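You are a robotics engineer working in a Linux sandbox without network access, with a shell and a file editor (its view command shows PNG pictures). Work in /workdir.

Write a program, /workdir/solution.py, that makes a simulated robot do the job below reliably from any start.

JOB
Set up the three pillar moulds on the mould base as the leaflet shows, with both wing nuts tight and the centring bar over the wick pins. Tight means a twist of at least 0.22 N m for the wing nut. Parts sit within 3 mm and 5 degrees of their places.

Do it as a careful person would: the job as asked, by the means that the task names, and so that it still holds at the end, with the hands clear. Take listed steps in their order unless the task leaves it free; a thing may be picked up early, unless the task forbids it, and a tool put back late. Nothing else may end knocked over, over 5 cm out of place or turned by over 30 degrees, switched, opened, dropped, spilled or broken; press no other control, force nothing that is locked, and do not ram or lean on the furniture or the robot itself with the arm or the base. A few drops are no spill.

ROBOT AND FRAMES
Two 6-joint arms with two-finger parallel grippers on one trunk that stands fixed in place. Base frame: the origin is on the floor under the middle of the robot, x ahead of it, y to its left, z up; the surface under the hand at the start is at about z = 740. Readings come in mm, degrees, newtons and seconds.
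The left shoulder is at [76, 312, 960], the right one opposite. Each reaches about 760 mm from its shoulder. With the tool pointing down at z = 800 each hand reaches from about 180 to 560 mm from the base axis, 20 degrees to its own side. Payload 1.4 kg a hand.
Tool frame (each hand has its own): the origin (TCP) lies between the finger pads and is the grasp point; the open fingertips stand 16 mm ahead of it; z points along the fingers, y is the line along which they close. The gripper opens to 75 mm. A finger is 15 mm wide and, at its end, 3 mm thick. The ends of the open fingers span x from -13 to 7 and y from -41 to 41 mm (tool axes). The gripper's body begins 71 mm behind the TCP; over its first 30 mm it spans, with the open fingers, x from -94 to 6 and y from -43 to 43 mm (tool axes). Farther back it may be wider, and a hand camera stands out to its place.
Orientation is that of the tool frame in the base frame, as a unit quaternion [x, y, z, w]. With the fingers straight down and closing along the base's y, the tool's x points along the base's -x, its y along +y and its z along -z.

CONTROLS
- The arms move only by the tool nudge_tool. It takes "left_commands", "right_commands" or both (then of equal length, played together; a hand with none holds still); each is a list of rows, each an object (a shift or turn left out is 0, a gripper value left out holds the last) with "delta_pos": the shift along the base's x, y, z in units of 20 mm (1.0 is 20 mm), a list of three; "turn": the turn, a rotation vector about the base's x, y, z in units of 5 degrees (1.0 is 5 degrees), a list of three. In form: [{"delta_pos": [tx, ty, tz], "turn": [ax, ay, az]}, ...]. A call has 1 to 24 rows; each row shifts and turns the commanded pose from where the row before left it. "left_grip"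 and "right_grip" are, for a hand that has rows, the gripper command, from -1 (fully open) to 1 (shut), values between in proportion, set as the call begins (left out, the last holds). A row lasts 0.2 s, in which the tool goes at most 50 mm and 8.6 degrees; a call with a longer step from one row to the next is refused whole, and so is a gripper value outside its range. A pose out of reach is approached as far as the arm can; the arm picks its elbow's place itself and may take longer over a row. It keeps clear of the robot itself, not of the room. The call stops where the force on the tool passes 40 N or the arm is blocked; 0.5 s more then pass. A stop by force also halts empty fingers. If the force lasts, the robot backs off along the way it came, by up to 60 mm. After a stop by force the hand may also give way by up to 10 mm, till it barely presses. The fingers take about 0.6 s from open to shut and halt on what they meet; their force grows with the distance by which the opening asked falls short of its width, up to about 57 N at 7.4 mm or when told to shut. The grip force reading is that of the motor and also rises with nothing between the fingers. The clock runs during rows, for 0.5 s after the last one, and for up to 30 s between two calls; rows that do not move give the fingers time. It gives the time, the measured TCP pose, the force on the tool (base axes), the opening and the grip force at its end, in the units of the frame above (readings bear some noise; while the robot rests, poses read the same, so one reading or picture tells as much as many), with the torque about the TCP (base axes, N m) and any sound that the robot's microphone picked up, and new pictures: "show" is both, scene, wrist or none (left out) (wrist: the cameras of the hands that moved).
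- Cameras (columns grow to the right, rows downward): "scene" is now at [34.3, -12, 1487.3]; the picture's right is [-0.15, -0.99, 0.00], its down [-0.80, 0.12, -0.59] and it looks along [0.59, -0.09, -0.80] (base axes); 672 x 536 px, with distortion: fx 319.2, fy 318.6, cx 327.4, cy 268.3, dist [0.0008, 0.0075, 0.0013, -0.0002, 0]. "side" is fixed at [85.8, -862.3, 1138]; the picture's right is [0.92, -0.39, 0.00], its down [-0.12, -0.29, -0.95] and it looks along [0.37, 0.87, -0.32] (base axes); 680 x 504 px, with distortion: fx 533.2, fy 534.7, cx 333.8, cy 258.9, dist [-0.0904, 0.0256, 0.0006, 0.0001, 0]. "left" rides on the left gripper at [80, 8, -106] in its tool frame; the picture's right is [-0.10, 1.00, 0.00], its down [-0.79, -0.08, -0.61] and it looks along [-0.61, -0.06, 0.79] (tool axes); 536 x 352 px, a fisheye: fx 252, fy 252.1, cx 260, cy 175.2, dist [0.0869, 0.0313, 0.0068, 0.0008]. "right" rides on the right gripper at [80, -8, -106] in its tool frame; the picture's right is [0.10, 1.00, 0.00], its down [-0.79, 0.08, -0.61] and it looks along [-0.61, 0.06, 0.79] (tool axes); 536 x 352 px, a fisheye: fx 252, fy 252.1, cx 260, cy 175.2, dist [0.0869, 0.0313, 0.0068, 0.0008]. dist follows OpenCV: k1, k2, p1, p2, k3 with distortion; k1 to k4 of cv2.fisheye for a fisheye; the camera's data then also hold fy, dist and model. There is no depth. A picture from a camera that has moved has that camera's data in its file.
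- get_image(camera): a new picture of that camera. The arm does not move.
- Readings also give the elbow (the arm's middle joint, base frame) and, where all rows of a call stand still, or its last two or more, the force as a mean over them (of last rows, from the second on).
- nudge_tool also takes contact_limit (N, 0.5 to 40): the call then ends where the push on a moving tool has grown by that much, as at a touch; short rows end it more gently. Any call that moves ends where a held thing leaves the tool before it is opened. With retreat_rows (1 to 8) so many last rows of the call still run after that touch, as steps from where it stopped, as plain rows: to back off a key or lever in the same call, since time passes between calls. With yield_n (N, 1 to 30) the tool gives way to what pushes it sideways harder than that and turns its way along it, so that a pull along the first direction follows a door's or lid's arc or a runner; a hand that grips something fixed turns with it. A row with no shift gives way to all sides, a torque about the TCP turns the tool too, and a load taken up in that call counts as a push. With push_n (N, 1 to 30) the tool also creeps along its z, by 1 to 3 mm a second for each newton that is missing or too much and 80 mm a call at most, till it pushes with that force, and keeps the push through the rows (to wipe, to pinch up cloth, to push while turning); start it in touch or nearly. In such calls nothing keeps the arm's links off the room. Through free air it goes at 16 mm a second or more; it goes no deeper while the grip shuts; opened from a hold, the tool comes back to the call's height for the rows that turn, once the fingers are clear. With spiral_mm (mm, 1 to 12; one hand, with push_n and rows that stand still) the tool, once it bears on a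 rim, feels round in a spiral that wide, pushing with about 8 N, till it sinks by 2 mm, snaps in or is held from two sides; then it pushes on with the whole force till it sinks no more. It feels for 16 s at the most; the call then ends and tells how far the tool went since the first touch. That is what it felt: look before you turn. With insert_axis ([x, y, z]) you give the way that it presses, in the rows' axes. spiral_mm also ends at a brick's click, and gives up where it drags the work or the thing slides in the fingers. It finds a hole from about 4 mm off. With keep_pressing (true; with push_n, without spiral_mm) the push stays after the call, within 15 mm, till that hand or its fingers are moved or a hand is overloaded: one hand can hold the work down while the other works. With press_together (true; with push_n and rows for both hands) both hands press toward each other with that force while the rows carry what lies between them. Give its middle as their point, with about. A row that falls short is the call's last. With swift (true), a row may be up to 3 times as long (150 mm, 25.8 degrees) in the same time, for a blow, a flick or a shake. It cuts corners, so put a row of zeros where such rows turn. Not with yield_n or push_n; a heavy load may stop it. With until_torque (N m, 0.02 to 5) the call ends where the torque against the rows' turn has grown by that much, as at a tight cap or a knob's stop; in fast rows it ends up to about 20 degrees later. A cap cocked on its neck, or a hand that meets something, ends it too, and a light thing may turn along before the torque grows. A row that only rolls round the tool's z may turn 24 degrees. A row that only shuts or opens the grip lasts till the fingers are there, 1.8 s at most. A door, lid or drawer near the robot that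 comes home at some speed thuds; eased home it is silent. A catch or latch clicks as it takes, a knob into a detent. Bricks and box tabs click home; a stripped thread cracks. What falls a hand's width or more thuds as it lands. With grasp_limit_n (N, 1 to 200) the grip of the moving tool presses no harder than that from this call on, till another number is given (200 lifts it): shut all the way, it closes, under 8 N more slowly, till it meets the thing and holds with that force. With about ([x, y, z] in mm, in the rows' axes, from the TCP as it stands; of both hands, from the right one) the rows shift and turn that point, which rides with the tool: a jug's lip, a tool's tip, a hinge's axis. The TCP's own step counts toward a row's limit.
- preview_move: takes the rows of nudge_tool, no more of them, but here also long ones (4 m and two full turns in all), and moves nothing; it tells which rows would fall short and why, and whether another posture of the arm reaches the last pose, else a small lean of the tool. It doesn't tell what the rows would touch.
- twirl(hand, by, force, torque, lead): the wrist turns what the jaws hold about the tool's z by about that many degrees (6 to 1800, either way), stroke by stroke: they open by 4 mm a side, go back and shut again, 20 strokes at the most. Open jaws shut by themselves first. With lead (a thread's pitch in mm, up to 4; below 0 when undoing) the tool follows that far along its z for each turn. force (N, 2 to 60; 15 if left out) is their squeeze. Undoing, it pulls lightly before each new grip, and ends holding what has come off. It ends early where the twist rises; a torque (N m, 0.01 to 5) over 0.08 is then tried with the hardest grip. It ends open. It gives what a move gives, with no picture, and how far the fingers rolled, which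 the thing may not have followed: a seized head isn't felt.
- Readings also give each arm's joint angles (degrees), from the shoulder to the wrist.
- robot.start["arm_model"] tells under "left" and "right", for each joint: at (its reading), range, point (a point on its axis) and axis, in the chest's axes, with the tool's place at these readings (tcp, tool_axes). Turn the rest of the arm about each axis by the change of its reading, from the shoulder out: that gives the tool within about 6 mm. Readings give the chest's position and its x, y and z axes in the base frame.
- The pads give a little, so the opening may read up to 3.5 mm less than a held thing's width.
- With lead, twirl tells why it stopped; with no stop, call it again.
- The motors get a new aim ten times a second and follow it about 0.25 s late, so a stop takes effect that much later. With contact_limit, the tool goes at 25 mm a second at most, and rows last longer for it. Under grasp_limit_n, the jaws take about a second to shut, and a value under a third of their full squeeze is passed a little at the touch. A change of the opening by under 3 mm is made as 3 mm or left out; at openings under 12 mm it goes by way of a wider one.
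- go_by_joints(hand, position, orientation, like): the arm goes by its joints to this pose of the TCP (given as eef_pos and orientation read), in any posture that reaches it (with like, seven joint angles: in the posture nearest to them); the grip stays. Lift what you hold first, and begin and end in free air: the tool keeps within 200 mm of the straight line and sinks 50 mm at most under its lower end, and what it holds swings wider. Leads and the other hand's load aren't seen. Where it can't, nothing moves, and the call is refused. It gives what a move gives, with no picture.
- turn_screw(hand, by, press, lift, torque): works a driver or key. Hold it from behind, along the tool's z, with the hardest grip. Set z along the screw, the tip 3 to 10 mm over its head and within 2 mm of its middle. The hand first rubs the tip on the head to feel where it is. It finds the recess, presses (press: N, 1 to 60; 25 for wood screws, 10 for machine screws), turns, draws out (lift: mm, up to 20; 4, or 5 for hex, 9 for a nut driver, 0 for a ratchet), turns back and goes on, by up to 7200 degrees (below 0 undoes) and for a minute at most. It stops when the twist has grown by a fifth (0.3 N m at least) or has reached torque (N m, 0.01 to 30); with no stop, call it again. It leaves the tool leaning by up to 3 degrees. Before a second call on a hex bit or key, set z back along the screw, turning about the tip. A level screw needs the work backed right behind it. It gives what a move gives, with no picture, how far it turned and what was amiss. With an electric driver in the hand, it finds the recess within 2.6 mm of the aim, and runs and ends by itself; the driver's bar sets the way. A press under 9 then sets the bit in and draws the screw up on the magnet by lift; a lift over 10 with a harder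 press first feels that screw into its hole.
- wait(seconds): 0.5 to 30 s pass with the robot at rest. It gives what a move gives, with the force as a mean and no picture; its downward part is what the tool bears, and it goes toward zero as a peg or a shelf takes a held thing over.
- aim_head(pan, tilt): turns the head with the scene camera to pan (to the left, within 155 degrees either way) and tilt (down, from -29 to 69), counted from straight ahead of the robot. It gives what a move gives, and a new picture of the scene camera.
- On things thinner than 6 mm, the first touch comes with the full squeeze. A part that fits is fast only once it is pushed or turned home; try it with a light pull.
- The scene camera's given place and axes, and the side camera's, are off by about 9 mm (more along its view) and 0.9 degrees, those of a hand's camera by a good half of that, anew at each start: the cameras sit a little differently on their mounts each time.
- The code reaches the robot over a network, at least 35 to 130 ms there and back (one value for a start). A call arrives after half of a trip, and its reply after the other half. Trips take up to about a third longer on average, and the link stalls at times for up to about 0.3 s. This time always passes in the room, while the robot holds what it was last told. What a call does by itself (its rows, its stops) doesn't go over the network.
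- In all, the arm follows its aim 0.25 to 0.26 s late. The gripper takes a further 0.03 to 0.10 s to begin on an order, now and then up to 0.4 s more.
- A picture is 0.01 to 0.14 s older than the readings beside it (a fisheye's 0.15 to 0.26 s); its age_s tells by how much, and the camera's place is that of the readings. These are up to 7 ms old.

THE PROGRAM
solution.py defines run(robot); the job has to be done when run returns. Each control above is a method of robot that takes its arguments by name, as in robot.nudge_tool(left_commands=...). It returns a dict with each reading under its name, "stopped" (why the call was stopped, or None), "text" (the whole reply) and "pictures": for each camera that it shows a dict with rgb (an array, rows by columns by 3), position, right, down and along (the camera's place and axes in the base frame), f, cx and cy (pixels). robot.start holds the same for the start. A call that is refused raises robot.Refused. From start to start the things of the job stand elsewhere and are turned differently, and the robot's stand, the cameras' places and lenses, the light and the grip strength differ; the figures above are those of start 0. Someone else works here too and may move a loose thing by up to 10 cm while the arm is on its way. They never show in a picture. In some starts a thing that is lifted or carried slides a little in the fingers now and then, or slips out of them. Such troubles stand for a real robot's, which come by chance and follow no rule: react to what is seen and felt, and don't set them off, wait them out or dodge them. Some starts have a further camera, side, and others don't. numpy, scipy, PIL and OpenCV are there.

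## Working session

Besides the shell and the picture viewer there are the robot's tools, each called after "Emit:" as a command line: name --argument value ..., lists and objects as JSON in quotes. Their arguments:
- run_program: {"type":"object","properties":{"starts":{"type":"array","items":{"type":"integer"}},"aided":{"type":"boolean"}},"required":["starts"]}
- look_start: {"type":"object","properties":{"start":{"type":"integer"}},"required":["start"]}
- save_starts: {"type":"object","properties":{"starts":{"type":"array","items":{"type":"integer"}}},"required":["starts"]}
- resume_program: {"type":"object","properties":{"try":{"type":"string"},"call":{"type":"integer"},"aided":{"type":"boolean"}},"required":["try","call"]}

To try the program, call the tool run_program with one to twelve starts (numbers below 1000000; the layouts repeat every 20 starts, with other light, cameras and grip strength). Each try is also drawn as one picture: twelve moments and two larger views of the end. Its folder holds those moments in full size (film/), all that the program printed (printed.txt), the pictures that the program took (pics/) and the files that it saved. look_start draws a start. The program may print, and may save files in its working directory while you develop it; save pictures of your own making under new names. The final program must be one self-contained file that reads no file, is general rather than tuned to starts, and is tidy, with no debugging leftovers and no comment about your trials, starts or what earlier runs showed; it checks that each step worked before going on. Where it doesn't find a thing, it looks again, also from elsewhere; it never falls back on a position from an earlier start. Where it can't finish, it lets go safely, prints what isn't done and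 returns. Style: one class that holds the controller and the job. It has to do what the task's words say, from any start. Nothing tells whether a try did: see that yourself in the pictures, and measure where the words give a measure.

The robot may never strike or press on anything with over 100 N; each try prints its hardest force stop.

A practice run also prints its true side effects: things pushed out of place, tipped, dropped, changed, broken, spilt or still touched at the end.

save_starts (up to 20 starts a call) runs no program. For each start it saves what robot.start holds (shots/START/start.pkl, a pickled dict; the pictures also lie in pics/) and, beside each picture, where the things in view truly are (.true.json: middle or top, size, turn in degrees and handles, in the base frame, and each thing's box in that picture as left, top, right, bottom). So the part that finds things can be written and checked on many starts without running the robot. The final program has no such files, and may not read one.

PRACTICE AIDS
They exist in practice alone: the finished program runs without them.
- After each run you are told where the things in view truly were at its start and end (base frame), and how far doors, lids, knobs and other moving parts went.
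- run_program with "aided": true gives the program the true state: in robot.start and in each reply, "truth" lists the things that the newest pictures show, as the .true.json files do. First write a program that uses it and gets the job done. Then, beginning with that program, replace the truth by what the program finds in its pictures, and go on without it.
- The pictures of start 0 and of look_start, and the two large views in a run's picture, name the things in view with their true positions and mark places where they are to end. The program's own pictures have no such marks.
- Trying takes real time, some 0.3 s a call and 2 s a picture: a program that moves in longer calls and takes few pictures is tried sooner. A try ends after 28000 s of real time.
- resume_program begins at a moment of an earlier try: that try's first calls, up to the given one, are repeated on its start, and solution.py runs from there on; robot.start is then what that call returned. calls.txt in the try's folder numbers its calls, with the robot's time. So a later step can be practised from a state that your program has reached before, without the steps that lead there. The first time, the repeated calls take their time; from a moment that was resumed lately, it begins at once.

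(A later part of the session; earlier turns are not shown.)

```bash
cd /workdir && wc -l src/*.py && cat mk.py && cat all.py && cat devtail.py && cat ed.py
```

```text
  347 src/ctl.py
  192 src/find.py
  423 src/job.py
  150 src/kin.py
   49 src/seek.py
  154 src/shapes.py
  339 src/vis.py
 1654 total
# mk.py [script.py [run call]]
import sys,base64
def body(f):
    t=open(f).read(); return (t.split('#--\n',1)[1] if '#--\n' in t else t).strip('\n')
main='\n\n\n'.join(body('src/'+f+'.py') for f in ('vis','kin','shapes','seek','ctl'))+'\n\n'+body('src/find.py')+'\n\n'+body('src/job.py')+'\n'
open('core.py','w').write(main)
if len(sys.argv)>1:
    st='STATES = {}'
    if len(sys.argv)>2:
        b=lambda f:base64.b64encode(open(f'runs/{sys.argv[2]}/{f}.pkl','rb').read()).decode()
        st=f"STATES = dict(state='{b('state'+sys.argv[3])}', start='{b('start')}')"
    main+='\n\n'+st+'\n'+body('devtail.py')+'\n'+body(sys.argv[1])+'\n'
open('solution.py','w').write(main)
def script(m):
    m.run()
import pickle, base64, time as _time, traceback
np.set_printoptions(precision=1, suppress=True, linewidth=200)
LOG, FITS, PICS, BEAR, CALLS, SNAPS = [], [], [], [], [], []
_fit = fit
def fit(views, shape, T, doubt, others=(), reaches=(5, 3, 2, 2), prior=None, **k):
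    k['reaches'] = reaches
    if prior is not None: k['prior'] = prior
    f = _fit(views, shape, T, doubt, others, **k)
    m = Dev.me
    name = next((t.name for t in m.things if t.shape is shape), '?')
    FITS.append(dict(name=name, views=[(getattr(v,'n',-1), getattr(v,'side',''), v.T) for v in views], free=[np.packbits(v.free) for v in views] if len(views)<3 else None, T0=k.get('prior', T), T1=T, T=f.T, score=f.score, seen=f.seen, doubt=doubt, k=k,
                     others=[(next((t.name for t in m.things if t.shape is s), '?'), at) for s, at in others]))
    if np.ravel(doubt)[0] != 20: LOG.append(f"   fit#{len(FITS)-1} {name} pic{[getattr(v,'n',-1) for v in views]} score {f.score:.2f} seen {f.seen:.0f} d {gap(f.T, k.get('prior', T))}")
    return f
class Spy:
    def __init__(s, robot): s.r, s.start, s.Refused, s.n, s.last = robot, robot.start, robot.Refused, 0, None
    def __getattr__(s, name):
        def f(**k):
            r = getattr(s.r, name)(**k); s.n += 1; s.last = r
            if name != 'get_image': CALLS.append((s.n, name, k, {a: b for a, b in r.items() if a not in ('pictures', 'truth')}))
            side = k.get('hand') or k.get('camera') or ('left' if 'left_commands' in k else 'right')
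            if name != 'get_image' and side in ('left', 'right'):
                LOG.append(f"{s.n} {r['time']} {name[:5]} {side[0]} n{len(k.get(side+'_commands',[]))} { {a:b for a,b in k.items() if 'commands' not in a} or ''} {np.array(r[side+'_eef_pos'])} F{np.array(r[side+'_force'])} o{r[side+'_opening']} {r['stopped'] or ''}"
                           + ''.join(' | ' + l for l in r['text'].split('\n') if not l.startswith(('time','left_','right_','chest','head pan','left joints','right joints'))))
            return r
        return f
def truth_pose(t, h):
    R = turn(Z * t['yaw'])
    if t['tilt'] > 45 and 'tube' in t['name']: R = R @ turn((X if t['tilt'] > 80 else -Y) * t['tilt'])
    return frame(t['centre'], R) @ frame(-Z * h / 2)
def tilt_of(T): return int(np.degrees(np.arccos(np.clip(T[2, 2], -1, 1))).round())
class Dev(Moulds):
    def __init__(self, robot):
        Dev.me = self; self.truth = []; super().__init__(Spy(robot))
    def note(self, *a): LOG.append('>> ' + ' '.join(str(x) for x in a))
    def tr(self, p, L=None):
        c = middle_of(p, p.T) if p.T is not None else np.zeros(3); L = [t for t in L or self.truth or [] if t['name'].replace('mould ', '') in p.name]
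        return L and (lambda t: (t['centre'], t['yaw'], t['tilt']))(min(L, key=lambda t: np.linalg.norm(t['centre'] - c)))
    def est(self, p): return None if p.T is None else (middle_of(p, p.T).round().tolist(), int(angle(Z, X, p.T[:3, 0])), tilt_of(p.T))
    def snap(self, arm):
        v = super().snap(arm); v.n, v.side = self.robot.n, arm.side; PICS.append(v.n); SNAPS.append(dict(n=v.n, side=arm.side, T=v.T, q=arm.q, play=arm.play, read=reading(self.now, arm.side), opening=self.now[arm.side + '_opening'], truth=self.robot.last.get('truth')))
        self.truth = self.robot.last.get('truth'); return v
    def survey(self, afresh):
        n = len(SNAPS); self.note('SURVEY', afresh, [p.name for p in self.parts if p.T is None]); super().survey(afresh)
        L = [t for s in SNAPS[n:] for t in s['truth'] or []]
        for p in self.parts:
            if not p.seated: self.note('  found', p.name, self.est(p), self.tr(p, L))
    def inspect(self, p):
        try: super().inspect(p)
        finally: self.note('INSPECT', p.name, self.est(p), self.tr(p))
    def check_hold(self, arm, v):
        super().check_hold(arm, v); self.note('HOLD', gap(arm.held.T, arm.held.first), self.est(arm.held.part), self.tr(arm.held.part))
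    def plan(self, part):
        m = super().plan(part); self.note('PLAN', part.name, m.arm.side, 'cost %.1f' % m.cost, 'final', m.final, 'grasp', next((i for i, g in enumerate(part.grasps) if g is m.grasp), f'rough{m.grasp.width}/{m.grasp.pad[2]:.0f}'), m.start[:3, 3], m.end[:3, 3], 'tilts', 180 - tilt_of(m.start @ m.grasp.T), 180 - tilt_of(m.end @ m.grasp.T), tilt_of(m.end)); return m
    def miss(self, label, arm, T): self.note(label, gap(self.pose(arm) @ arm.held.T, T), self.now[arm.side + '_force'])
    def hover(self, arm, T, h): super().hover(arm, T, h); self.miss('hover', arm, T)
    def lower(self, arm, T, *a): super().lower(arm, T, *a); self.miss('lower', arm, T)
    def press(self, arm, T, *a): super().press(arm, T, *a); self.miss('press', arm, T)
    def push_home(self, arm, T):
        r = super().push_home(arm, T); self.miss(f'PUSH {r}', arm, T); self.note('  is', self.tr(arm.held.part)); return r
    def thread(self, arm, T):
        r = super().thread(arm, T); self.miss(f'THREAD {r}', arm, T); return r
    def seat(self, arm, T):
        p = arm.held.part
        try: super().seat(arm, T)
        finally: self.note('SEAT', p.name, p.seated, self.est(p), self.tr(p))
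    def stroke(self, arm, nut):
        r = super().stroke(arm, nut); self.note('STROKE', r, self.est(nut), self.tr(nut)); return r
    def tip_offsets(self):
        r = super().tip_offsets(); self.note('TIPS', *[o[:2] for o in r], [(t['centre'], t['tilt']) for t in self.truth or [] if t['name'] == 'wick pin']); return r
    def persist(self, part, step, done):
        if done(): return
        def wrapped(p):
            try: step(p)
            except Setback as e: self.note('SETBACK', p.name, e, 'call', self.robot.n); raise
        super().persist(part, wrapped, done); self.mark(part.name)
    def state(self):
        return pickle.dumps(dict(n=self.robot.n, errors=self.errors, changed=self.changed, things=[{k: v for k, v in vars(t).items() if k in ('T', 'seated', 'tight')} for t in self.things],
                                 arms=[{k: v for k, v in vars(a).items() if k not in ('marks', 'sights', 'held', 'view')} for a in self.arms]))
    def restore(self, s):
        self.robot.n, self.errors, self.changed = s['n'], s['errors'], s['changed']
        for t, d in zip(self.things, s['things']): vars(t).update(d)
        for a, d in zip(self.arms, s['arms']): vars(a).update(d)
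    def mark(self, label):
        self.call('wait', seconds=.5); LOG.append(f'== MARK {label} call {self.robot.n} t {self.now["time"]}'); open(f'state{self.robot.n}.pkl', 'wb').write(self.state()); open('log.txt', 'w').write('\n'.join(LOG) + '\n')
    def get_ready(self):
        if not STATES: super().get_ready(); self.mark('calibrated')
def run(robot):
    t0 = _time.time()
    if STATES:
        robot.start = {**pickle.loads(base64.b64decode(STATES['start'])), **{k: v for k, v in robot.start.items() if k != 'pictures'}}
        for p in robot.start['pictures'].values(): p['rgb'] = np.full((352, 536, 3), 100, np.uint8)
    open('start.pkl', 'wb').write(pickle.dumps({**robot.start, 'truth': None, 'pictures': {c: {k: v for k, v in p.items() if k != 'rgb'} for c, p in robot.start['pictures'].items()}}))
    m = Dev(robot)
    if STATES: m.restore(pickle.loads(base64.b64decode(STATES['state'])))
    try:
        script(m)
    except Exception:
        print(traceback.format_exc()[-500:])
    open('log.txt', 'w').write('\n'.join(LOG) + '\n'); pickle.dump(FITS, open('fits.pkl', 'wb')); pickle.dump(CALLS, open('calls.pkl', 'wb')); pickle.dump(SNAPS, open('snaps.pkl', 'wb')); pickle.dump(PICS, open('picnums.pkl', 'wb'))
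    print('calls', m.robot.n, 'real', round(_time.time() - t0))
def edit(f,*pairs):
    s=open(f).read()
    for a,b in pairs:
        assert s.count(a)==1,(s.count(a),a)
        s=s.replace(a,b,1)
    open(f,'w').write(s)
def cut(f,a,b,new):
    s=open(f).read(); i=s.index(a); j=len(s) if b is None else s.index(b,i); open(f,'w').write(s[:i]+new+s[j:])
```

```bash
cd /workdir && cat src/vis.py src/kin.py
```

```text
from functools import lru_cache
from types import SimpleNamespace as Bag

import cv2
import numpy as np
from scipy.optimize import least_squares
from scipy.spatial import ConvexHull
from scipy.spatial.transform import Rotation

X, Y, Z = np.eye(3)
BRASSY = .56
CHANNELS = {None: [1, 1, 1, 0, 0, 0], 'red': np.eye(6)[3], 'blue': np.eye(6)[4], 'brass': np.eye(6)[5]}


def unit(v):
    v = np.asarray(v, float)
    return v / (np.linalg.norm(v, axis=-1, keepdims=True) + 1e-12)


def cross(a, b):
    """The cross product along the last axis; for small arrays much quicker than numpy's."""
    return a[..., [1, 2, 0]] * b[..., [2, 0, 1]] - a[..., [2, 0, 1]] * b[..., [1, 2, 0]]


def turn(v):
    """Rotation matrix of a rotation vector in degrees."""
    return cv2.Rodrigues(np.radians(np.asarray(v, float)))[0]


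def turn_of(R):
    """Rotation vectors in degrees of one or many rotation matrices."""
    return np.degrees([cv2.Rodrigues(M)[0] for M in R.reshape(-1, 3, 3)]).reshape(R.shape[:-1])


def frame(p=(0, 0, 0), R=None):
    T = np.eye(4)
    T[:3, 3] = p
    if R is not None:
        T[:3, :3] = R
    return T


def inv(T):
    return frame(-T[:3, 3] @ T[:3, :3], T[:3, :3].T)


def put(T, P):
    return np.asarray(P, float) @ T[:3, :3].T + T[:3, 3]


def moved(T, d):
    """T shifted by d[:3] and turned by d[3:] about its own origin, in outer axes."""
    return frame(T[:3, 3] + d[:3], turn(d[3:]) @ T[:3, :3])


def gap(A, B):
    """The d with moved(B, d) == A."""
    return np.concatenate([(A - B)[..., :3, 3], turn_of(A[..., :3, :3] @ B[..., :3, :3].swapaxes(-1, -2))], -1)


def spin(axis, degrees):
    """Rotation matrices about one axis for an array of angles."""
    x, y, z = axis
    K = np.array([[0, -z, y], [z, 0, -x], [-y, x, 0]])
    a = np.radians(degrees)[..., None, None]
    return np.eye(3) + np.sin(a) * K + (1 - np.cos(a)) * (K @ K)


def angle(axis, a, b):
    """The angle from a to b about the axis, in degrees."""
    return np.degrees(np.arctan2(cross(a, b) @ axis, (a * b).sum(-1) - (a @ axis) * (b @ axis)))


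def wrap(degrees, period=360):
    return (degrees + period / 2) % period - period / 2


def frames(p, R):
    """An array of poses from arrays of places and axes."""
    T = np.zeros(np.broadcast_shapes(np.shape(p)[:-1], np.shape(R)[:-2]) + (4, 4))
    T[..., :3, :3], T[..., :3, 3], T[..., 3, 3] = R, p, 1
    return T


def spread(*axes):
    """All combinations of the given values, one flat array for each axis."""
    return [a.ravel() for a in np.meshgrid(*(np.asarray(a, float) for a in axes), indexing='ij')]


def solid(points, sign=1, style='step', pitch=3.0, tint=None):
    """A convex body (sign 1) or cavity (sign -1) with sample points along its edges."""
    points = np.asarray(points, float)
    hull = ConvexHull(points)
    normals = hull.equations[:, :3]
    rows = []
    for i, face in enumerate(hull.simplices):
        for k, j in enumerate(hull.neighbors[i]):
            if j > i and normals[i] @ normals[j] < .99999:
                a, b = points[np.delete(face, k)]
                length = np.linalg.norm(b - a)
                n = max(1, round(length / pitch))
                rows += [np.r_[a + (b - a) * (s + .5) / n, (b - a) / length, normals[i], normals[j], length / n]
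                         for s in range(n)]
    return Bag(sign=sign, style=style, tint=tint, planes=np.unique(hull.equations.round(5), axis=0), edges=np.array(rows),
               points=points[hull.vertices], centre=points.mean(0),
               reach=np.linalg.norm(points - points.mean(0), axis=1).max())


def ring(r, z, x=0., n=None):
    a = np.linspace(0, 2 * np.pi, n or (48 if r > 12 else 24 if r > 3 else 16), endpoint=False)
    r = r / np.cos(a[1] / 2) ** .7
    return np.c_[x + r * np.cos(a), r * np.sin(a), z + 0 * a]


def rod(r, z0, z1, x=0., r1=None, **more):
    low = ring(r, z0, x)
    return solid(np.r_[low, ring(r1 or r, z1, x, len(low))], **more)


def box(xs, ys, zs, **more):
    return solid([(x, y, z) for x in xs for y in ys for z in zs], **more)


def depth_in(solids, P, D, start=.15, end=None):
    """How much material the rays P + t D pass for t from start to end."""
    total = np.zeros(len(P))
    end = np.full(len(P), 1e4) if end is None else end
    for s in solids:
        w = s.centre - P
        near = np.flatnonzero((w * w).sum(1) - (w * D).sum(1) ** 2 < s.reach ** 2)
        if len(near):
            rate = D[near] @ s.planes[:, :3].T
            t = -(P[near] @ s.planes[:, :3].T + s.planes[:, 3]) / np.where(abs(rate) < 1e-9, 1e-9, rate)
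            t0 = np.maximum(np.where(rate <= -1e-9, t, -1e9).max(1), start)
            t1 = np.minimum(np.where(rate > -1e-9, t, 1e9).min(1), end[near])
            total[near] += s.sign * np.maximum(t1 - t0, 0)
    return total


def make_view(pic, white=1.):
    """A picture with its camera, its colours divided by the camera's cast, and the channels in which edges are sought."""
    rgb = pic['rgb']
    axes = Rotation.from_matrix(np.array([pic['right'], pic['down'], pic['along']], float).T).as_matrix()
    v = Bag(rgb=rgb, T=frame(pic['position'], axes), f=(pic['f'], pic.get('fy', pic['f'])),
            c=(pic['cx'], pic['cy']), k=list(pic.get('dist', [0] * 5)),
            fish=pic.get('model') == 'fisheye', size=np.array(rgb.shape[1::-1]))
    v.smooth = cv2.GaussianBlur((rgb / white).astype(np.float32), (0, 0), .6)
    v.level = float(np.percentile(v.smooth[..., 1], 80))
    r, g, b = np.moveaxis(v.smooth, 2, 0) * (180 / v.level)
    v.channels = np.dstack([(r + g + b) / 3, 1.6 * (r - g), 1.1 * ((r + g) / 2 - b),
                            *(np.minimum(tint_map(v, tint), 1.1) * 120 for tint in ('red', 'blue', 'brass'))])
    v.free = np.ones(rgb.shape[:2], np.uint8)
    return v


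def tint_map(v, tint):
    """How well each pixel answers to a tint, from about 0 to about 1."""
    r, g, b = np.moveaxis(v.smooth, 2, 0)
    total = r + g + b + .15 * v.level
    if tint == 'brass':
        brass, glare = (np.minimum(r, g) - b) / total / .24, np.clip((v.rgb[..., 1].astype(np.float32) - 218) / 55, 0, 1)
        patches = cv2.connectedComponents((brass + glare > BRASSY).astype(np.uint8))[1]
        share = np.bincount(patches.ravel(), (brass > BRASSY).ravel()) / np.maximum(np.bincount(patches.ravel()), 1)
        return brass + glare * (share > .1)[patches]
    return {'red': lambda: (r - g) / total / .33,
            'blue': lambda: (b - r) / total / .3,
            'wood': lambda: np.minimum((r - b) / total / .1, 3 - 4 * tint_map(v, 'red')),
            'grey': lambda: np.minimum(1.3 - (2 * g - r - b) / total / .03, 2 - abs(r - b) / total / .04),
            'gold': lambda: (tint_map(v, 'brass') - .5) / .2,
            'shade': lambda: 2 - g / v.level / .4}[tint]()


def lens(v, C):
    """Pixels of points given in the camera's frame."""
    k, (x, y, z) = v.k, np.moveaxis(C, -1, 0)
    if v.fish:
        r = np.sqrt(x * x + y * y) + 1e-9
        t = np.minimum(np.arctan2(r, z), 1.6)
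        tt = t * t
        m = t * (1 + tt * (k[0] + tt * (k[1] + tt * (k[2] + tt * k[3])))) / r
        x, y = x * m, y * m
    else:
        x, y = np.clip([x, y] / np.maximum(z, 1), -2, 2)
        rr = x * x + y * y
        m = 1 + rr * (k[0] + rr * (k[1] + rr * k[4]))
        x, y = x * m + 2 * k[2] * x * y + k[3] * (rr + 2 * x * x), y * m + 2 * k[3] * x * y + k[2] * (rr + 2 * y * y)
    return np.stack([x * v.f[0] + v.c[0], y * v.f[1] + v.c[1]], -1)


def pixel(v, P):
    return lens(v, put(inv(v.T), P))


def ray(v, uv):
    uv = np.asarray(uv, float)
    w = (uv - v.c) / v.f
    for _ in range(40):
        r = np.linalg.norm(w, axis=-1, keepdims=True) + 1e-9
        C = np.concatenate([w * np.sin(r) / r, np.cos(r)] if v.fish else [w, r * 0 + 1], -1)
        w = w + .5 * (uv - lens(v, C * 100)) / v.f
    return unit(C) @ v.T[:3, :3].T


def at_height(v, uv, z):
    d = ray(v, uv)
    return v.T[:3, 3] + d * ((z - v.T[2, 3]) / np.minimum(d[..., 2], -.05))[..., None]


def sample(image, uv):
    flat = uv.reshape(-1, 2).astype(np.float32)
    flat = np.r_[flat, np.zeros((-len(flat) % 512, 2), np.float32)].reshape(-1, 512, 2)
    out = cv2.remap(image, flat, None, cv2.INTER_LINEAR, borderMode=cv2.BORDER_REPLICATE)
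    return out.reshape((-1,) + image.shape[2:])[:uv.size // 2].reshape(uv.shape[:-1] + image.shape[2:])


def edges_seen(v, shape, T, bodies):
    """The edge points of a shape at T that the view should show; of a tinted shape only its silhouette."""
    eye = put(inv(T), v.T[:3, 3])
    rows = []
    for s in shape:
        if s.style:
            e = s.edges
            d = eye - e[:, :3]
            limb = (d * e[:, 6:9]).sum(1) * (d * e[:, 9:12]).sum(1) < 0
            sharp = (e[:, 6:9] * e[:, 9:12]).sum(1) < .8
            keep = sharp & ~limb if s.tint and s.sign < 0 else limb if s.tint or s.style == 'limb' else sharp | (limb & (s.sign > 0))
            if s.style in ('line', 'top'):
                keep = e[:, 2] > s.points[:, 2].max() - .01
            e = e[keep]
            rows.append(np.c_[put(T, e[:, :3]), e[:, 3:6] @ T[:3, :3].T, e[:, 12], np.tile([s.style == 'line', *CHANNELS[s.tint]], (len(e), 1))])
    e = np.concatenate(rows)
    uv = pixel(v, e[:, :3])
    ok = ((uv > 3) & (uv < v.size - 4)).all(1)
    ok[ok] = v.free[tuple(uv[ok, ::-1].round().astype(int).T)] > 0
    for body, at in bodies:
        Q = put(inv(at), e[ok, :3])
        D = put(inv(at), v.T[:3, 3]) - Q
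        start = -300 if body is shape and shape[0].tint else .15
        ok[ok] = depth_in(body, Q, unit(D), start, np.linalg.norm(D, axis=1)) < .3
    return e[ok]


def outline(v, shape, T, others=(), mates=()):
    """What the view should show of a shape at T and of the mates that are fixed to it, with the others in the way."""
    bodies = [(shape, T), *((mate, T @ at) for mate, at in mates)]
    e = np.concatenate([edges_seen(v, *body, [*bodies, *others]) for body in bodies])
    uv = pixel(v, e[:, :3])
    along = pixel(v, e[:, :3] + .1 * e[:, 3:6]) - uv
    return Bag(P=put(inv(T), e[:, :3]), uv=uv, normal=unit(along[:, ::-1] * [1, -1]), line=e[:, 7] > 0, channels=e[:, 8:],
               span=np.minimum(np.linalg.norm(along, axis=1) * 10 * e[:, 6], 6))


def profiles(v, o, reach):
    """Edge strength across each outline point, every half pixel."""
    s = np.arange(-2 * reach - 3, 2 * reach + 3.1) / 2
    along = o.normal[:, ::-1] * [1, -1]
    uv = o.uv[:, None, None] + o.normal[:, None, None] * s[:, None, None] + along[:, None, None] * np.c_[[-1, 0, 1]]
    I = sample(v.channels, uv).mean(2) * o.channels[:, None]
    step = np.linalg.norm(I[:, 4:-2] - I[:, 2:-4], axis=2)
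    dip = np.maximum(np.minimum(I[:, 6:, 0], I[:, :-6, 0]) - I[:, 3:-3, 0], 0)
    dip = np.where(dip > 0, (I[:, 6:, 0] + I[:, :-6, 0]) / 2 - I[:, 3:-3, 0], 0)
    return s[3:-3], np.where(o.line[:, None], dip, step)


def match(v, o, reach):
    """The nearest clear edge across each outline point: its offset in pixels and its weight."""
    s, g = profiles(v, o, reach)
    mid, before, after = g[:, 1:-1], g[:, :-2], g[:, 2:]
    worth = (mid >= before) * (mid > after) * mid / (mid + 12) * np.exp(-(s[1:-1] / reach) ** 2)
    i = np.arange(len(g)), worth.argmax(1)
    offset = s[1:-1][i[1]] + .25 * (after[i] - before[i]) / np.maximum(2 * mid[i] - before[i] - after[i], 1e-3)
    weight = (worth[i] > 0) * mid[i] ** 2 / (mid[i] ** 2 + 36)
    return np.clip(offset, -reach, reach), weight


def fit(views, shape, T, doubt, others=(), reaches=(5, 3, 2, 2), prior=None, slack=.01, mates=()):
    """Move the shape till its edges lie on those in the views.

    doubt is how far (mm, degrees) the prior may be off; each view may be shifted by about slack mm."""
    prior = T if prior is None else prior
    n = 6 + 2 * len(views)
    stiff = np.diag([0] * 6 + [(np.linalg.norm(v.T[:3, 3] - T[:3, 3]) / v.f[0] / slack) ** 2 for v in views for _ in 'uv'])
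    stiff[:6, :6] = np.diag(1 / np.array(doubt, float) ** 2) if np.ndim(doubt) == 1 else np.linalg.inv(doubt)
    shifts = np.zeros((len(views), 2))
    for reach in reaches:
        rows, misses, weights, spans = [], [], [], []
        for i, v in enumerate(views):
            o = outline(v, shape, T, others, mates)
            if len(o.P) > 5:
                A = np.zeros((len(o.P), n))
                A[:, :6] = np.transpose([((pixel(v, put(moved(T, d), o.P)) - o.uv) * o.normal).sum(1) * 20
                                         for d in np.eye(6) / 20])
                A[:, 6 + 2 * i:8 + 2 * i] = o.normal
                o.uv = o.uv + shifts[i]
                offset, weight = match(v, o, reach)
                rows, misses, weights, spans = rows + [A], misses + [-offset], weights + [weight], spans + [o.span]
        if not rows:
            return Bag(T=T, score=0., seen=0., info=stiff[:6, :6])
        A, r, weight, span = map(np.concatenate, (rows, misses, weights, spans))
        d = np.zeros(n)
        for soft in (reach / 2, reach / 3, reach / 4, reach / 5):
            w = .5 * weight * span / (1 + ((r + A @ d) / soft) ** 2)
            info = A.T @ (A * w[:, None]) + stiff
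            d = -np.linalg.solve(info, A.T @ (w * r) + stiff @ np.r_[gap(T, prior), shifts.ravel()])
        T, shifts = moved(T, d[:6]), shifts + d[6:].reshape(-1, 2)
    return Bag(T=T, score=(weight * span) @ np.exp(-(r + A @ d) ** 2) / span.sum(), seen=span.sum(),
               info=np.linalg.inv(np.linalg.inv(info)[:6, :6]))


def grain(image):
    """Edge direction as a doubled-angle vector that saturates with contrast."""
    gx, gy = (cv2.Sobel(image, -1, *d).reshape(image.shape[:2] + (-1,)) / 8 for d in ((1, 0), (0, 1)))
    return np.dstack([(gx * gx - gy * gy).sum(2), 2 * (gx * gy).sum(2)]) / ((gx * gx + gy * gy).sum(2) + 30)[..., None]


def slide(views, shape, T, reach, others=(), mates=(), turns=(0,), level=False):
    """Try shifts within reach pixels, across the line of sight or on the level; gives the pose that the views bear out best."""
    outlines = [outline(v, shape, T, others, mates) for v in views]
    P = np.concatenate([o.P for o in outlines])
    if len(P) < 6:
        return T
    middle, last = put(T, P).mean(0), views[-1]
    axis = Z if level else unit(middle - last.T[:3, 3])
    across = unit(np.cross(axis, X if level else last.T[:3, 1]))
    a, b, spins = spread(*[np.arange(-reach, reach + .1, 1.5)] * 2, turns)
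    R = spin(axis, spins)
    shifts = (np.outer(a, across) + np.outer(b, np.cross(axis, across))) * np.linalg.norm(middle - last.T[:3, 3]) / last.f[0]
    poses, votes = frames(middle + shifts - R @ middle, R) @ T, 0
    stride = 1 + len(P) // 400
    for v, o in zip(views, outlines):
        if len(o.P):
            if not hasattr(v, 'grain'):
                v.grain = cv2.GaussianBlur(grain(v.channels[..., :3]) * v.free[..., None], (0, 0), 1.2)
            doubled = np.c_[o.normal[:, 0] ** 2 - o.normal[:, 1] ** 2, 2 * o.normal.prod(1)] * o.span[:, None]
            points = np.insert(o.P, 3, 1, axis=1)[::stride].astype(np.float32)
            batches = np.array_split((inv(v.T) @ poses)[:, :3].swapaxes(1, 2).astype(np.float32), 1 + len(poses) // 400)
            votes = votes + np.concatenate([sample(v.grain, lens(v, points @ B)).reshape(len(B), -1) @ doubled[::stride].ravel()
                                            for B in batches])
    return poses[np.argmax(votes * (1 - .15 * (a * a + b * b) / reach ** 2))]
from vis import *
#--
JOINTS = [0, 1, 3, 4, 5, 6]
STIFFNESS = np.radians([80, 80, 80, 10, 10, 10]) * 1000
SAG = np.array([0, .03, .03, .3, .75, .5])


def reading(reply, side):
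    return frame(reply[side + '_eef_pos'], Rotation.from_quat(reply[side + '_orientation']).as_matrix())


def make_arm(start, side):
    model = start['arm_model'][side]
    chest = frame(start['chest position'], np.array(start['chest axes']).T)
    arm = Bag(side=side, at=np.array(model['at'])[JOINTS], limits=np.array(model['range'])[JOINTS],
              points=put(chest, model['point'])[JOINTS], axes=unit(model['axis'])[JOINTS] @ chest[:3, :3].T,
              home=chest @ frame(model['tcp'], Rotation.from_matrix(np.array(model['tool_axes']).T).as_matrix()))
    arm.wrist = arm.points[5] + arm.axes[5] * ((arm.points[4] - arm.points[5]) @ arm.axes[5])
    return arm


def links(arm, q):
    """How far each of the six links has moved from its place in the arm's model; q may be an array of postures."""
    q = np.asarray(q, float)
    out = np.zeros((6,) + q.shape[:-1] + (4, 4))
    out[..., 3, 3] = 1
    for i, (point, axis) in enumerate(zip(arm.points, arm.axes)):
        R = spin(axis, q[..., i] - arm.at[i])
        out[i, ..., :3, :3], out[i, ..., :3, 3] = R, point - R @ point
        if i:
            out[i] = out[i - 1] @ out[i]
    return out


def forward(arm, q):
    return links(arm, q)[5] @ arm.home


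def inverse(arm, T):
    """The elbow-up joint angles for one or many tool poses; the elbow is straight where the arm is too short."""
    up, pitch, _, _, swing, roll = arm.axes
    foot, shoulder, elbow, forearm = arm.points[:4]

    def apply(R, v):
        return (R @ v[..., None])[..., 0]
    G = T @ inv(arm.home)
    wrist = G[..., :3, :3] @ arm.wrist + G[..., :3, 3] - foot
    outward = np.cross(up, pitch) * np.sign(np.cross(up, pitch) @ (arm.wrist - foot))
    q1 = angle(up, outward, wrist)
    R = spin(up, -q1) @ G[..., :3, :3]
    lean = angle(pitch, roll, R @ roll)
    R = spin(pitch, -lean) @ R
    q5 = angle(swing, roll, R @ roll)
    q6 = angle(roll, swing, spin(swing, -q5) @ R @ swing)
    span = apply(spin(up, -q1), wrist) + foot - spin(pitch, lean) @ (arm.wrist - forearm) - shoulder
    upper, lower = elbow - shoulder, forearm - elbow
    a, b = np.linalg.norm(upper), np.linalg.norm(lower)
    cos = ((span * span).sum(-1) - a * a - b * b) / (2 * a * b)
    bend = angle(pitch, upper, lower)
    q3 = np.sign(bend) * np.degrees(np.arccos(np.clip(cos, -1, 1))) - bend
    q2 = angle(pitch, upper + spin(pitch, q3) @ lower, span)
    middle = arm.limits.mean(1)
    return middle + wrap(arm.at + np.stack([q1, q2, q3, lean - q2 - q3, q5, q6], -1) - middle)


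def gravity(arm, q):
    """The torque (N m) of the arm's own weight at each joint."""
    L = links(arm, q)
    p = arm.points
    masses = [(1, .6, (p[1] + p[2]) / 2), (1, .7, p[2]), (2, .5, (p[2] + p[3]) / 2), (2, .4, p[3]), (3, .4, p[4]),
              (4, .4, p[5]), (5, .7, put(arm.home, [-35, 0, -85]))]
    torque = np.zeros(np.shape(q))
    for i in range(1, 6):
        lever = sum(kg * (L[k] @ [*at, 1] - L[i] @ [*p[i], 1]) for k, kg, at in masses if k >= i)[..., :3]
        torque[..., i] = (cross(lever, -.0098 * Z) * (L[i][..., :3, :3] @ arm.axes[i])).sum(-1)
    return torque


def strain(arm, q, point, force):
    """How far the joints' aims must lie beyond the joints for the arm to push on a point with a force."""
    L = links(arm, q)
    levers = point - np.einsum('nij,nj->ni', L[:, :3], np.c_[arm.points, np.ones(6)])
    return (np.cross(levers, force) * np.einsum('nij,nj->ni', L[:, :3, :3], arm.axes)).sum(1) / STIFFNESS


def set_errors(arm, errors):
    """Take on the errors of the camera's mount, the joints' zeros, their sag and the arm's foot."""
    mount, arm.offset, sag, foot = errors
    arm.mount = arm.given @ frame(mount[:3], turn(mount[3:]))
    arm.sag = SAG + sag
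    arm.foot = arm.stand = frame(arm.points[0] + foot[:3], turn(foot[3:] - .9 * Y)) @ frame(-arm.points[0])


def carried(arm, q, play=0):
    """Where the tool truly is at these joint readings."""
    return arm.foot @ forward(arm, q + play + arm.offset + arm.sag * gravity(arm, q))


def joints(arm, T):
    """The joint readings at which the tool truly is at these poses."""
    q = inverse(arm, inv(arm.foot) @ T)
    return q - arm.offset - arm.sag * gravity(arm, q)


def between(A, B, step=30., degrees=6.):
    """Poses on the straight way from A to B, without A."""
    d = gap(B, A)
    n = int(max(np.linalg.norm(d[:3]) / step, np.linalg.norm(d[3:]) / degrees)) + 1
    return np.array([moved(A, d * (i + 1) / n) for i in range(n)])


def pointing(azimuth, tilt=0., roll=0.):
    """Tool axes that point down, leaning toward the azimuth by tilt and rolled about the tool's own z."""
    return spin(Z, azimuth) @ spin(Y, 180 - np.asarray(tilt, float)) @ spin(Z, roll)


def room(arm, q):
    """How many degrees the postures keep from the joints' limits and from a stretched elbow."""
    limits = arm.limits + [[0, 0], [0, 0], [26, -18], [0, 0], [15, -15], [0, 0]]
    return np.minimum(q - limits[:, 0], limits[:, 1] - q).min(-1)


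@lru_cache
def hand_balls(opening):
    """Balls (x, y, z, radius) in the tool frame that fill the hand, the more amply the farther from its tips."""
    balls = []
    for z in (14.5, 11, 7, 2, -4, -11, -19, -28, -38, -48):
        r = np.interp(z, [-48, -36, -11, 16], [12.5, 9, 3.8, 1.4])
        back = np.interp(z, [-45, -38, -24, 0, 16], [-97, -70, -42, -21, -7.6])
        for x in np.linspace(back + r, 6.5 - r, int((6.5 - back) / max(1.8 * r, 4)) + 1):
            balls += [(x, side * (opening / 2 + r), z, r) for side in (-1, 1)]
    balls += [(x, y, -60, 15) for x in (-82, -58, -33, -8) for y in (-32, -11, 11, 32)]
    balls += [(x, y, -84, 15) for x in (-82, -45, -8) for y in (-30, 0, 30)]
    balls += [(-44, 0, z, 32) for z in (-110, -140, -170)] + [(85, 0, -117, 26), (50, 0, -120, 14), (15, 0, -120, 16)]
    balls = np.array(balls, float)
    balls[:, 3] += .03 * (14.5 - balls[:, 2])
    return balls


def distance(thing, P):
    """Signed distance of points from a thing's blocks (middle, half sizes, whether round about z)."""
    Q = (P - thing.T[:3, 3]) @ (thing.T[:3, :3] @ thing.slope)
    least = np.full(Q.shape[:-1], 1e3)
    for block in thing.blocks:
        d = abs(Q - block[:3])
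        if block[6]:
            d[..., 0], d[..., 1] = np.hypot(d[..., 0], d[..., 1]), -1e3
        d -= block[3:6]
        least = np.minimum(least, np.linalg.norm(np.maximum(d, 0), axis=-1) + np.minimum(d.max(-1), 0))
    return least
```

```bash
cd /workdir && cat src/shapes.py src/seek.py
```

```text
from kin import *
#--
TABLE, BOARD = 740., 749.
SIZES = {'large': (60, 28.5), 'medium': (0, 24.5), 'small': (-60, 20.5)}
POST, DECK, FLOOR, SHOULDER, STUD = 106., 20., 18.5, 101.8, 116.
SEAL_FLOOR, PIN_FOOT, PITCH = 22.5, 5., 1.25
ROUND = frames(np.zeros(3), spin(Z, np.arange(0, 360, 15)))


def block(xs, ys, zs):
    return [np.mean(xs), np.mean(ys), np.mean(zs), np.ptp(xs) / 2, np.ptp(ys) / 2, np.ptp(zs) / 2, 0]


def drum(r, z0, z1, x=0.):
    return [x, 0, (z0 + z1) / 2, r, r, (z1 - z0) / 2, 1]


def make_thing(kind, shape, blocks, **more):
    return Bag(**{'kind': kind, 'name': kind, 'slope': np.eye(3), 'shape': shape, 'blocks': np.array(blocks, float), 'T': None,
                  'grasps': [], 'seated': False, 'failures': 0, 'phantoms': [], 'pinches': [], 'flat': False, 'footprint': None, 'sure': .6, 'push': 4, 'shake': 3, 'leans': [0], 'give': [1.2, .3, 1.2, .7, 1.5, .7], **more})


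def grasp(at, tilt, width, yaw=0., pad=(-2, 0, 5), cost=0.):
    """A way to hold a part: the pads' point lies at a point of the part, the tool leans about its closing line."""
    R = pointing(yaw, tilt)
    return Bag(T=frame(at - R @ pad, R), pad=np.array(pad, float), width=width, gape=16, touch=False, rough=False, cost=cost + ((tilt - 8) / 25) ** 2)


def tip_grasp(at, tilt, width, yaw=0., cost=0., middle=False):
    """A grasp with the very tips, whose lowest corner comes down to the point's height."""
    x = np.interp(tilt, [-40, 0, 40], [-7, -2.5, 3] if middle else [-6.5, -1, 5.5])
    lift = max((6.5 - x) * np.sin(np.radians(tilt)), (-7.6 - x) * np.sin(np.radians(tilt)))
    return grasp(at + Z * lift, tilt, width, yaw, (x, 0, 16), cost)


def corners(part):
    return np.concatenate([s.points for s in part.shape if s.sign > 0])


def middle_of(part, T):
    return put(T, Z * np.ptp(corners(part)[:, 2]) / 2)


def resting(part, lean):
    """The pose of a part that rests on the origin, leaning by so much about its x."""
    T = frame(R=turn(X * lean))
    points = put(T, corners(part))
    return frame(-np.r_[(points.min(0) + points.max(0))[:2] / 2, points[:, 2].min()]) @ T


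def screwed(axis, degrees):
    """The motions of a nut that is screwed down by these angles on an upright stud through a point."""
    degrees = np.asarray(degrees, float)
    R = spin(Z, -degrees)
    return frames(axis - R @ axis - np.multiply.outer(degrees / 360 * PITCH, Z), R)


def make_base():
    shape = [box((-120, 120), (-41.8, 41.8), (0, DECK))]
    blocks = [block((-120, 120), (-42, 42), (0, DECK))]
    for x, r in SIZES.values():
        shape += [rod(r + 1.1, 16.75, DECK, x, sign=-1, style=None), rod(r + 1.1, 18.74, 18.75, x, sign=0, style='line'),
                  rod(2.3, 6, 16.75, x, sign=-1, style='top')]
    for x in (-POST, POST):
        shape += [rod(8.75, DECK, SHOULDER, x), rod(3.8, SHOULDER, 113.5, x)]
        blocks += [drum(9, DECK, SHOULDER, x), drum(4, SHOULDER, STUD, x)]
    return make_thing('base', shape, blocks, looks=[(0, 14, 'grey', range(0, 180, 4))])


def make_board(name, *ledges):
    sides = [((-130, 130), (-110, 110), (0, 9)), *ledges]
    return make_thing('board', [box(*s, pitch=6) for s in sides], [block(*s) for s in sides], name=name,
                      looks=[(0, 5, 'wood', range(-15, 16, 3))])


def make_leaflet():
    sheet = solid([(x + t, y, z) for x, z in ((0, 0), (147, 258)) for t in (0, 2) for y in (-210, 210)], pitch=8, style='limb')
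    return make_thing('leaflet', [sheet], [block((-6, 200), (-215, 215), (-10, 305))], slope=turn(29.7 * Y), footprint=[(x, y) for x in (0, 60) for y in (-212, 212)],
                      looks=[(0, -4, 'grey', range(-24, 25, 3))])


def make_tray():
    return make_thing('tray', [box((-152, 152), (-104, 104), (0, 48), pitch=8)], [block((-160, 160), (-112, 112), (0, 58))],
                      footprint=ring(1, 0)[:, :2] * [130, 90], looks=[(0, 30, 'red', [0])], sure=.45)


def make_seal(size):
    x, r = SIZES[size]
    shape = [rod(r, 0, 13, tint='red'), rod(2.4, 0, 4, sign=-1, style=None), rod(r - 3.2, 4, 13, sign=-1, style=None)]
    grasps = [tip_grasp(np.array([0, side * (r - 1.6), 6.]), tilt, 3, middle=True) for side in (-1, 1) for tilt in (-24, -12, 0, 12, 24, 36, 46)]
    return make_thing('seal', shape, [drum(r, 0, 13)], name=size + ' seal', home=frame([x, 0, FLOOR]), same=ROUND,
                      pinches=[([(0, 0, 6)] * 2, Y, 2 * r)], grasps=grasps, rise=7, mouth=1.5, force=20, give=[2.5, .4, 1.2, 2, 2, .5], looks=[(0, 13, 'red', [0])])


def make_pin(size):
    shape = [rod(2, 0, 126)]
    grasps = [grasp(Z * z, tilt, 4, cost=(z - 70) / 8) for tilt in range(6, 67, 10) for z in (70, 85, 100)]
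    grasps += [grasp(Z * 120, tilt, 4, pad=(-2, 0, 10), cost=20) for tilt in range(0, 61, 15)]
    lying = frame(R=turn(Y * 90))
    for tilt in (-45, -33, -22, 0):
        g = tip_grasp(put(lying, Z * 85) - 2 * Z, tilt, 4, 180, cost=16)
        g.T, g.touch = inv(lying) @ g.T, True
        grasps.append(g)
    return make_thing('pin', shape, [drum(2, 0, 126)], name=size + ' wick pin', home=frame([SIZES[size][0], 0, PIN_FOOT]),
                      pinches=[([Z * 30, Z * 96], Y, 4)], flat=True, same=np.r_[ROUND, ROUND @ frame(Z * 126, turn(X * 180))], grasps=grasps, rise=31, mouth=17.5, force=200, push=22, leans=[0, 90],
                      looks=[(90, 2, 'grey', range(0, 180, 3))])


def make_tube(size):
    x, r = SIZES[size]
    shape = [rod(r - 4, 0, 80, style='limb'), rod(r - 5.5, 0, 80, sign=-1)]
    same = np.r_[ROUND, ROUND @ frame(Z * 80, turn(X * 180))]
    return make_thing('tube', shape, [drum(r - 4, 0, 77)], name=size + ' tube', home=frame([x, 0, SEAL_FLOOR]), same=same,
                      pinches=[([Z * 8, Z * 72], Y, 2 * r - 8)], grasps=[grasp(Z * 67, tilt, 2 * r - 8) for tilt in range(-48, 85, 12)], rise=122, mouth=9, force=15, shake=5, leans=[0, 90],
                      looks=[(0, 84, 'shade', [0]), (90, r - 6, 'grey', range(0, 180, 10)), (50, 35, 'grey', range(0, 360, 20))])


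def make_plate():
    shape = [box((-118, 118), (-28, 28), (0, 6), tint='blue')]
    shape += [rod(r - 6.5, 0, 6, x, sign=-1, tint='blue') for x, r in SIZES.values()]
    shape += [rod(4.5, 0, 6, x, sign=-1, tint='blue') for x in (-POST, POST)]
    grasps = [tip_grasp(np.array([x, 0, -4.]), tilt, 56, yaw, cost=12 + (x / 25) ** 2)
              for x in (-25, 0, 25) for tilt in (-15, 0, 15, 30) for yaw in (0, 180)]
    grasps += [tip_grasp(np.array([27.85, 0, 0]), tilt, 23, yaw, middle=True) for tilt in (-12, 0, 12, 24) for yaw in (90, 270)]
    return make_thing('plate', shape, [block((-118, 118), (-28, 28), (0, 6))], name='clamp plate',
                      home=frame(Z * SHOULDER), same=np.array([np.eye(4), frame(Z * 6, turn(X * 180))]), pinches=[([(-100, 0, 3), (100, 0, 3)], Y, 56)], flat=True, grasps=grasps, rise=42, mouth=14, force=40, shake=5,
                      looks=[(0, 18, 'blue', range(0, 180, 3))])


def make_bar():
    shape = [box((-76, 76), (-8, 8), (0, 12), pitch=2)]
    for x, _ in SIZES.values():
        shape += [rod(2.4, 9.4, 12, x, r1=4.5, sign=-1, style='top'), rod(2.4, 0, 9.4, x, sign=-1, style=None)]
    grasps = [tip_grasp(np.array([x, 0, 2.5]), tilt, 16, cost=(x / 40) ** 2) for x in (-30, 0, 30) for tilt in (-15, 0, 15, 30, 42)]
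    return make_thing('bar', shape, [block((-76, 76), (-8, 8), (0, 12))], name='centring bar',
                      home=frame(Z * (SHOULDER + 6)), same=ROUND[::12], pinches=[([(-68, 0, 6), (68, 0, 6)], Y, 16)], grasps=grasps, rise=36, mouth=29, force=20,
                      looks=[(0, z, 'wood', range(0, 180, 3)) for z in (10, 24)])


def make_nut(x):
    wing = [(7.5, 0), (14.8, 5.1), (19.7, 12), (19.1, 18.8), (13, 20), (8, 17.5), (5.4, 9.6)]
    shape = [solid(np.r_[ring(7.5, 0, n=24), ring(6.1, 10, n=24)], tint='brass', pitch=1.5)]
    shape += [solid([(side * a, y, z) for a, z in wing for y in (-1.4, 1.4)], tint='brass', pitch=1.5) for side in (-1, 1)]
    grasps = [tip_grasp(Z * 7., tilt, 39, 90) for tilt in (-12, 0, 15, 27, 38, 48)]
    grasps += [tip_grasp(Z * 3., tilt, 14, cost=8, middle=True) for tilt in (0, 15, 27, 38)]
    for side in (-1, 1):
        rest = frame(R=turn(X * 116 * side))
        for tilt in (-35, -30, -15, 0, 15, 30, 42, 47):
            g = tip_grasp(put(rest, Z * 15) - 3 * Z, tilt, 39, 90)
            g.T, g.touch, g.cost = inv(rest) @ g.T, True, g.cost / 3
            grasps.append(g)
    return make_thing('nut', shape, [drum(7.5, 0, 10), block((-19.7, 19.7), (-1.5, 1.5), (3, 20))],
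                      name='wing nut', home=frame([x, 0, STUD]), same=ROUND[::12], pinches=[([Z * 13, Z * 16], X, 39), ([Z * 8] * 2, Z, 19), ([Z * 4] * 2, Y, 14)], flat=True, grasps=grasps, rise=12, mouth=1, force=25, tight=False, leans=[0, 116],
                      footprint=ring(12, 0)[:, :2], sure=.35, looks=[(0, 8, 'gold', [0])])
from shapes import *
#--
CELL = 2.
GROUND = np.dstack(np.meshgrid(np.arange(150, 900, CELL), np.arange(-820, 640, CELL)))


def colour_cast(pic):
    """The camera's colour cast, judged by the table top, which is the greenest wide thing in sight."""
    v = make_view(pic)
    uv = pixel(v, np.insert(GROUND[::5, ::5].reshape(-1, 2), 2, TABLE, axis=1))
    colours = sample(cv2.blur(v.rgb.astype(np.float32), (5, 5)), uv[((uv > 3) & (uv < v.size - 4)).all(1)])
    colours = colours[(colours.max(1) > 70) & (colours.max(1) < 245)]
    colours /= colours.sum(1, keepdims=True)
    order = np.argsort(colours[:, 1] - colours[:, 0])
    return np.median(colours[order[len(order) * 7 // 10:]], 0) / [.322, .347, .331]


def chart(views, z, tint):
    """The views laid on the level z and merged into one map of a tint and of the edges' direction."""
    P = np.insert(GROUND, 2, z, axis=2)
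    total, weights = 0, .05
    for v in views:
        uv = pixel(v, P)
        sight = v.T[:3, 3] - P
        weight = sample(np.pad(v.free[2:-2, 2:-2], 2), uv) * np.clip(400 * sight[..., 2] / (sight * sight).sum(2), 0, 1) ** 2
        total = total + np.dstack([sample(tint_map(v, tint).clip(0, 1), uv), grain(sample(v.channels[..., :3], uv))]) * weight[..., None]
        weights = weights + weight[..., None]
    field = (total / weights).astype(np.float32)
    if tint in ('red', 'gold'):
        field[..., 1:] *= np.minimum(2 * cv2.dilate(field[..., 0], np.ones((9, 9))), 1)[..., None]
    return field


def matches(field, footprint, yaws, zone, count):
    """The places in a zone, with their turns, at which a footprint fits a chart best."""
    half = int(np.linalg.norm(footprint, axis=1).max() / CELL) + 8
    scores = []
    for yaw in yaws:
        mask = np.zeros((2 * half + 1,) * 2, np.uint8)
        corners = (footprint @ spin(Z, yaw)[:2, :2].T / CELL + half) * 16
        cv2.fillConvexPoly(mask, cv2.convexHull(corners.astype(np.int32)), 255, cv2.LINE_AA, 4)
        band = cv2.dilate(mask, cv2.getStructuringElement(cv2.MORPH_ELLIPSE, (13, 13))) - mask
        edges = grain(cv2.GaussianBlur(mask / 4., (0, 0), .8))
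        kernel = np.dstack([mask / mask.sum() - .7 * band / band.sum(), edges * 2 / np.linalg.norm(edges, axis=2).sum()])
        scores.append(sum(cv2.filter2D(field[..., i], -1, kernel[..., i], borderType=cv2.BORDER_CONSTANT) for i in range(3)))
    best, turns = np.max(scores, 0), np.argmax(scores, 0)
    peaks = np.argwhere(zone & (best > .25) & (best == cv2.dilate(best, np.ones((11, 11)))))
    peaks = peaks[np.argsort(-best[tuple(peaks.T)])[:count]]
    return [(best[i, j], frame([*GROUND[i, j], 0], spin(Z, yaws[turns[i, j]]))) for i, j in peaks]
```

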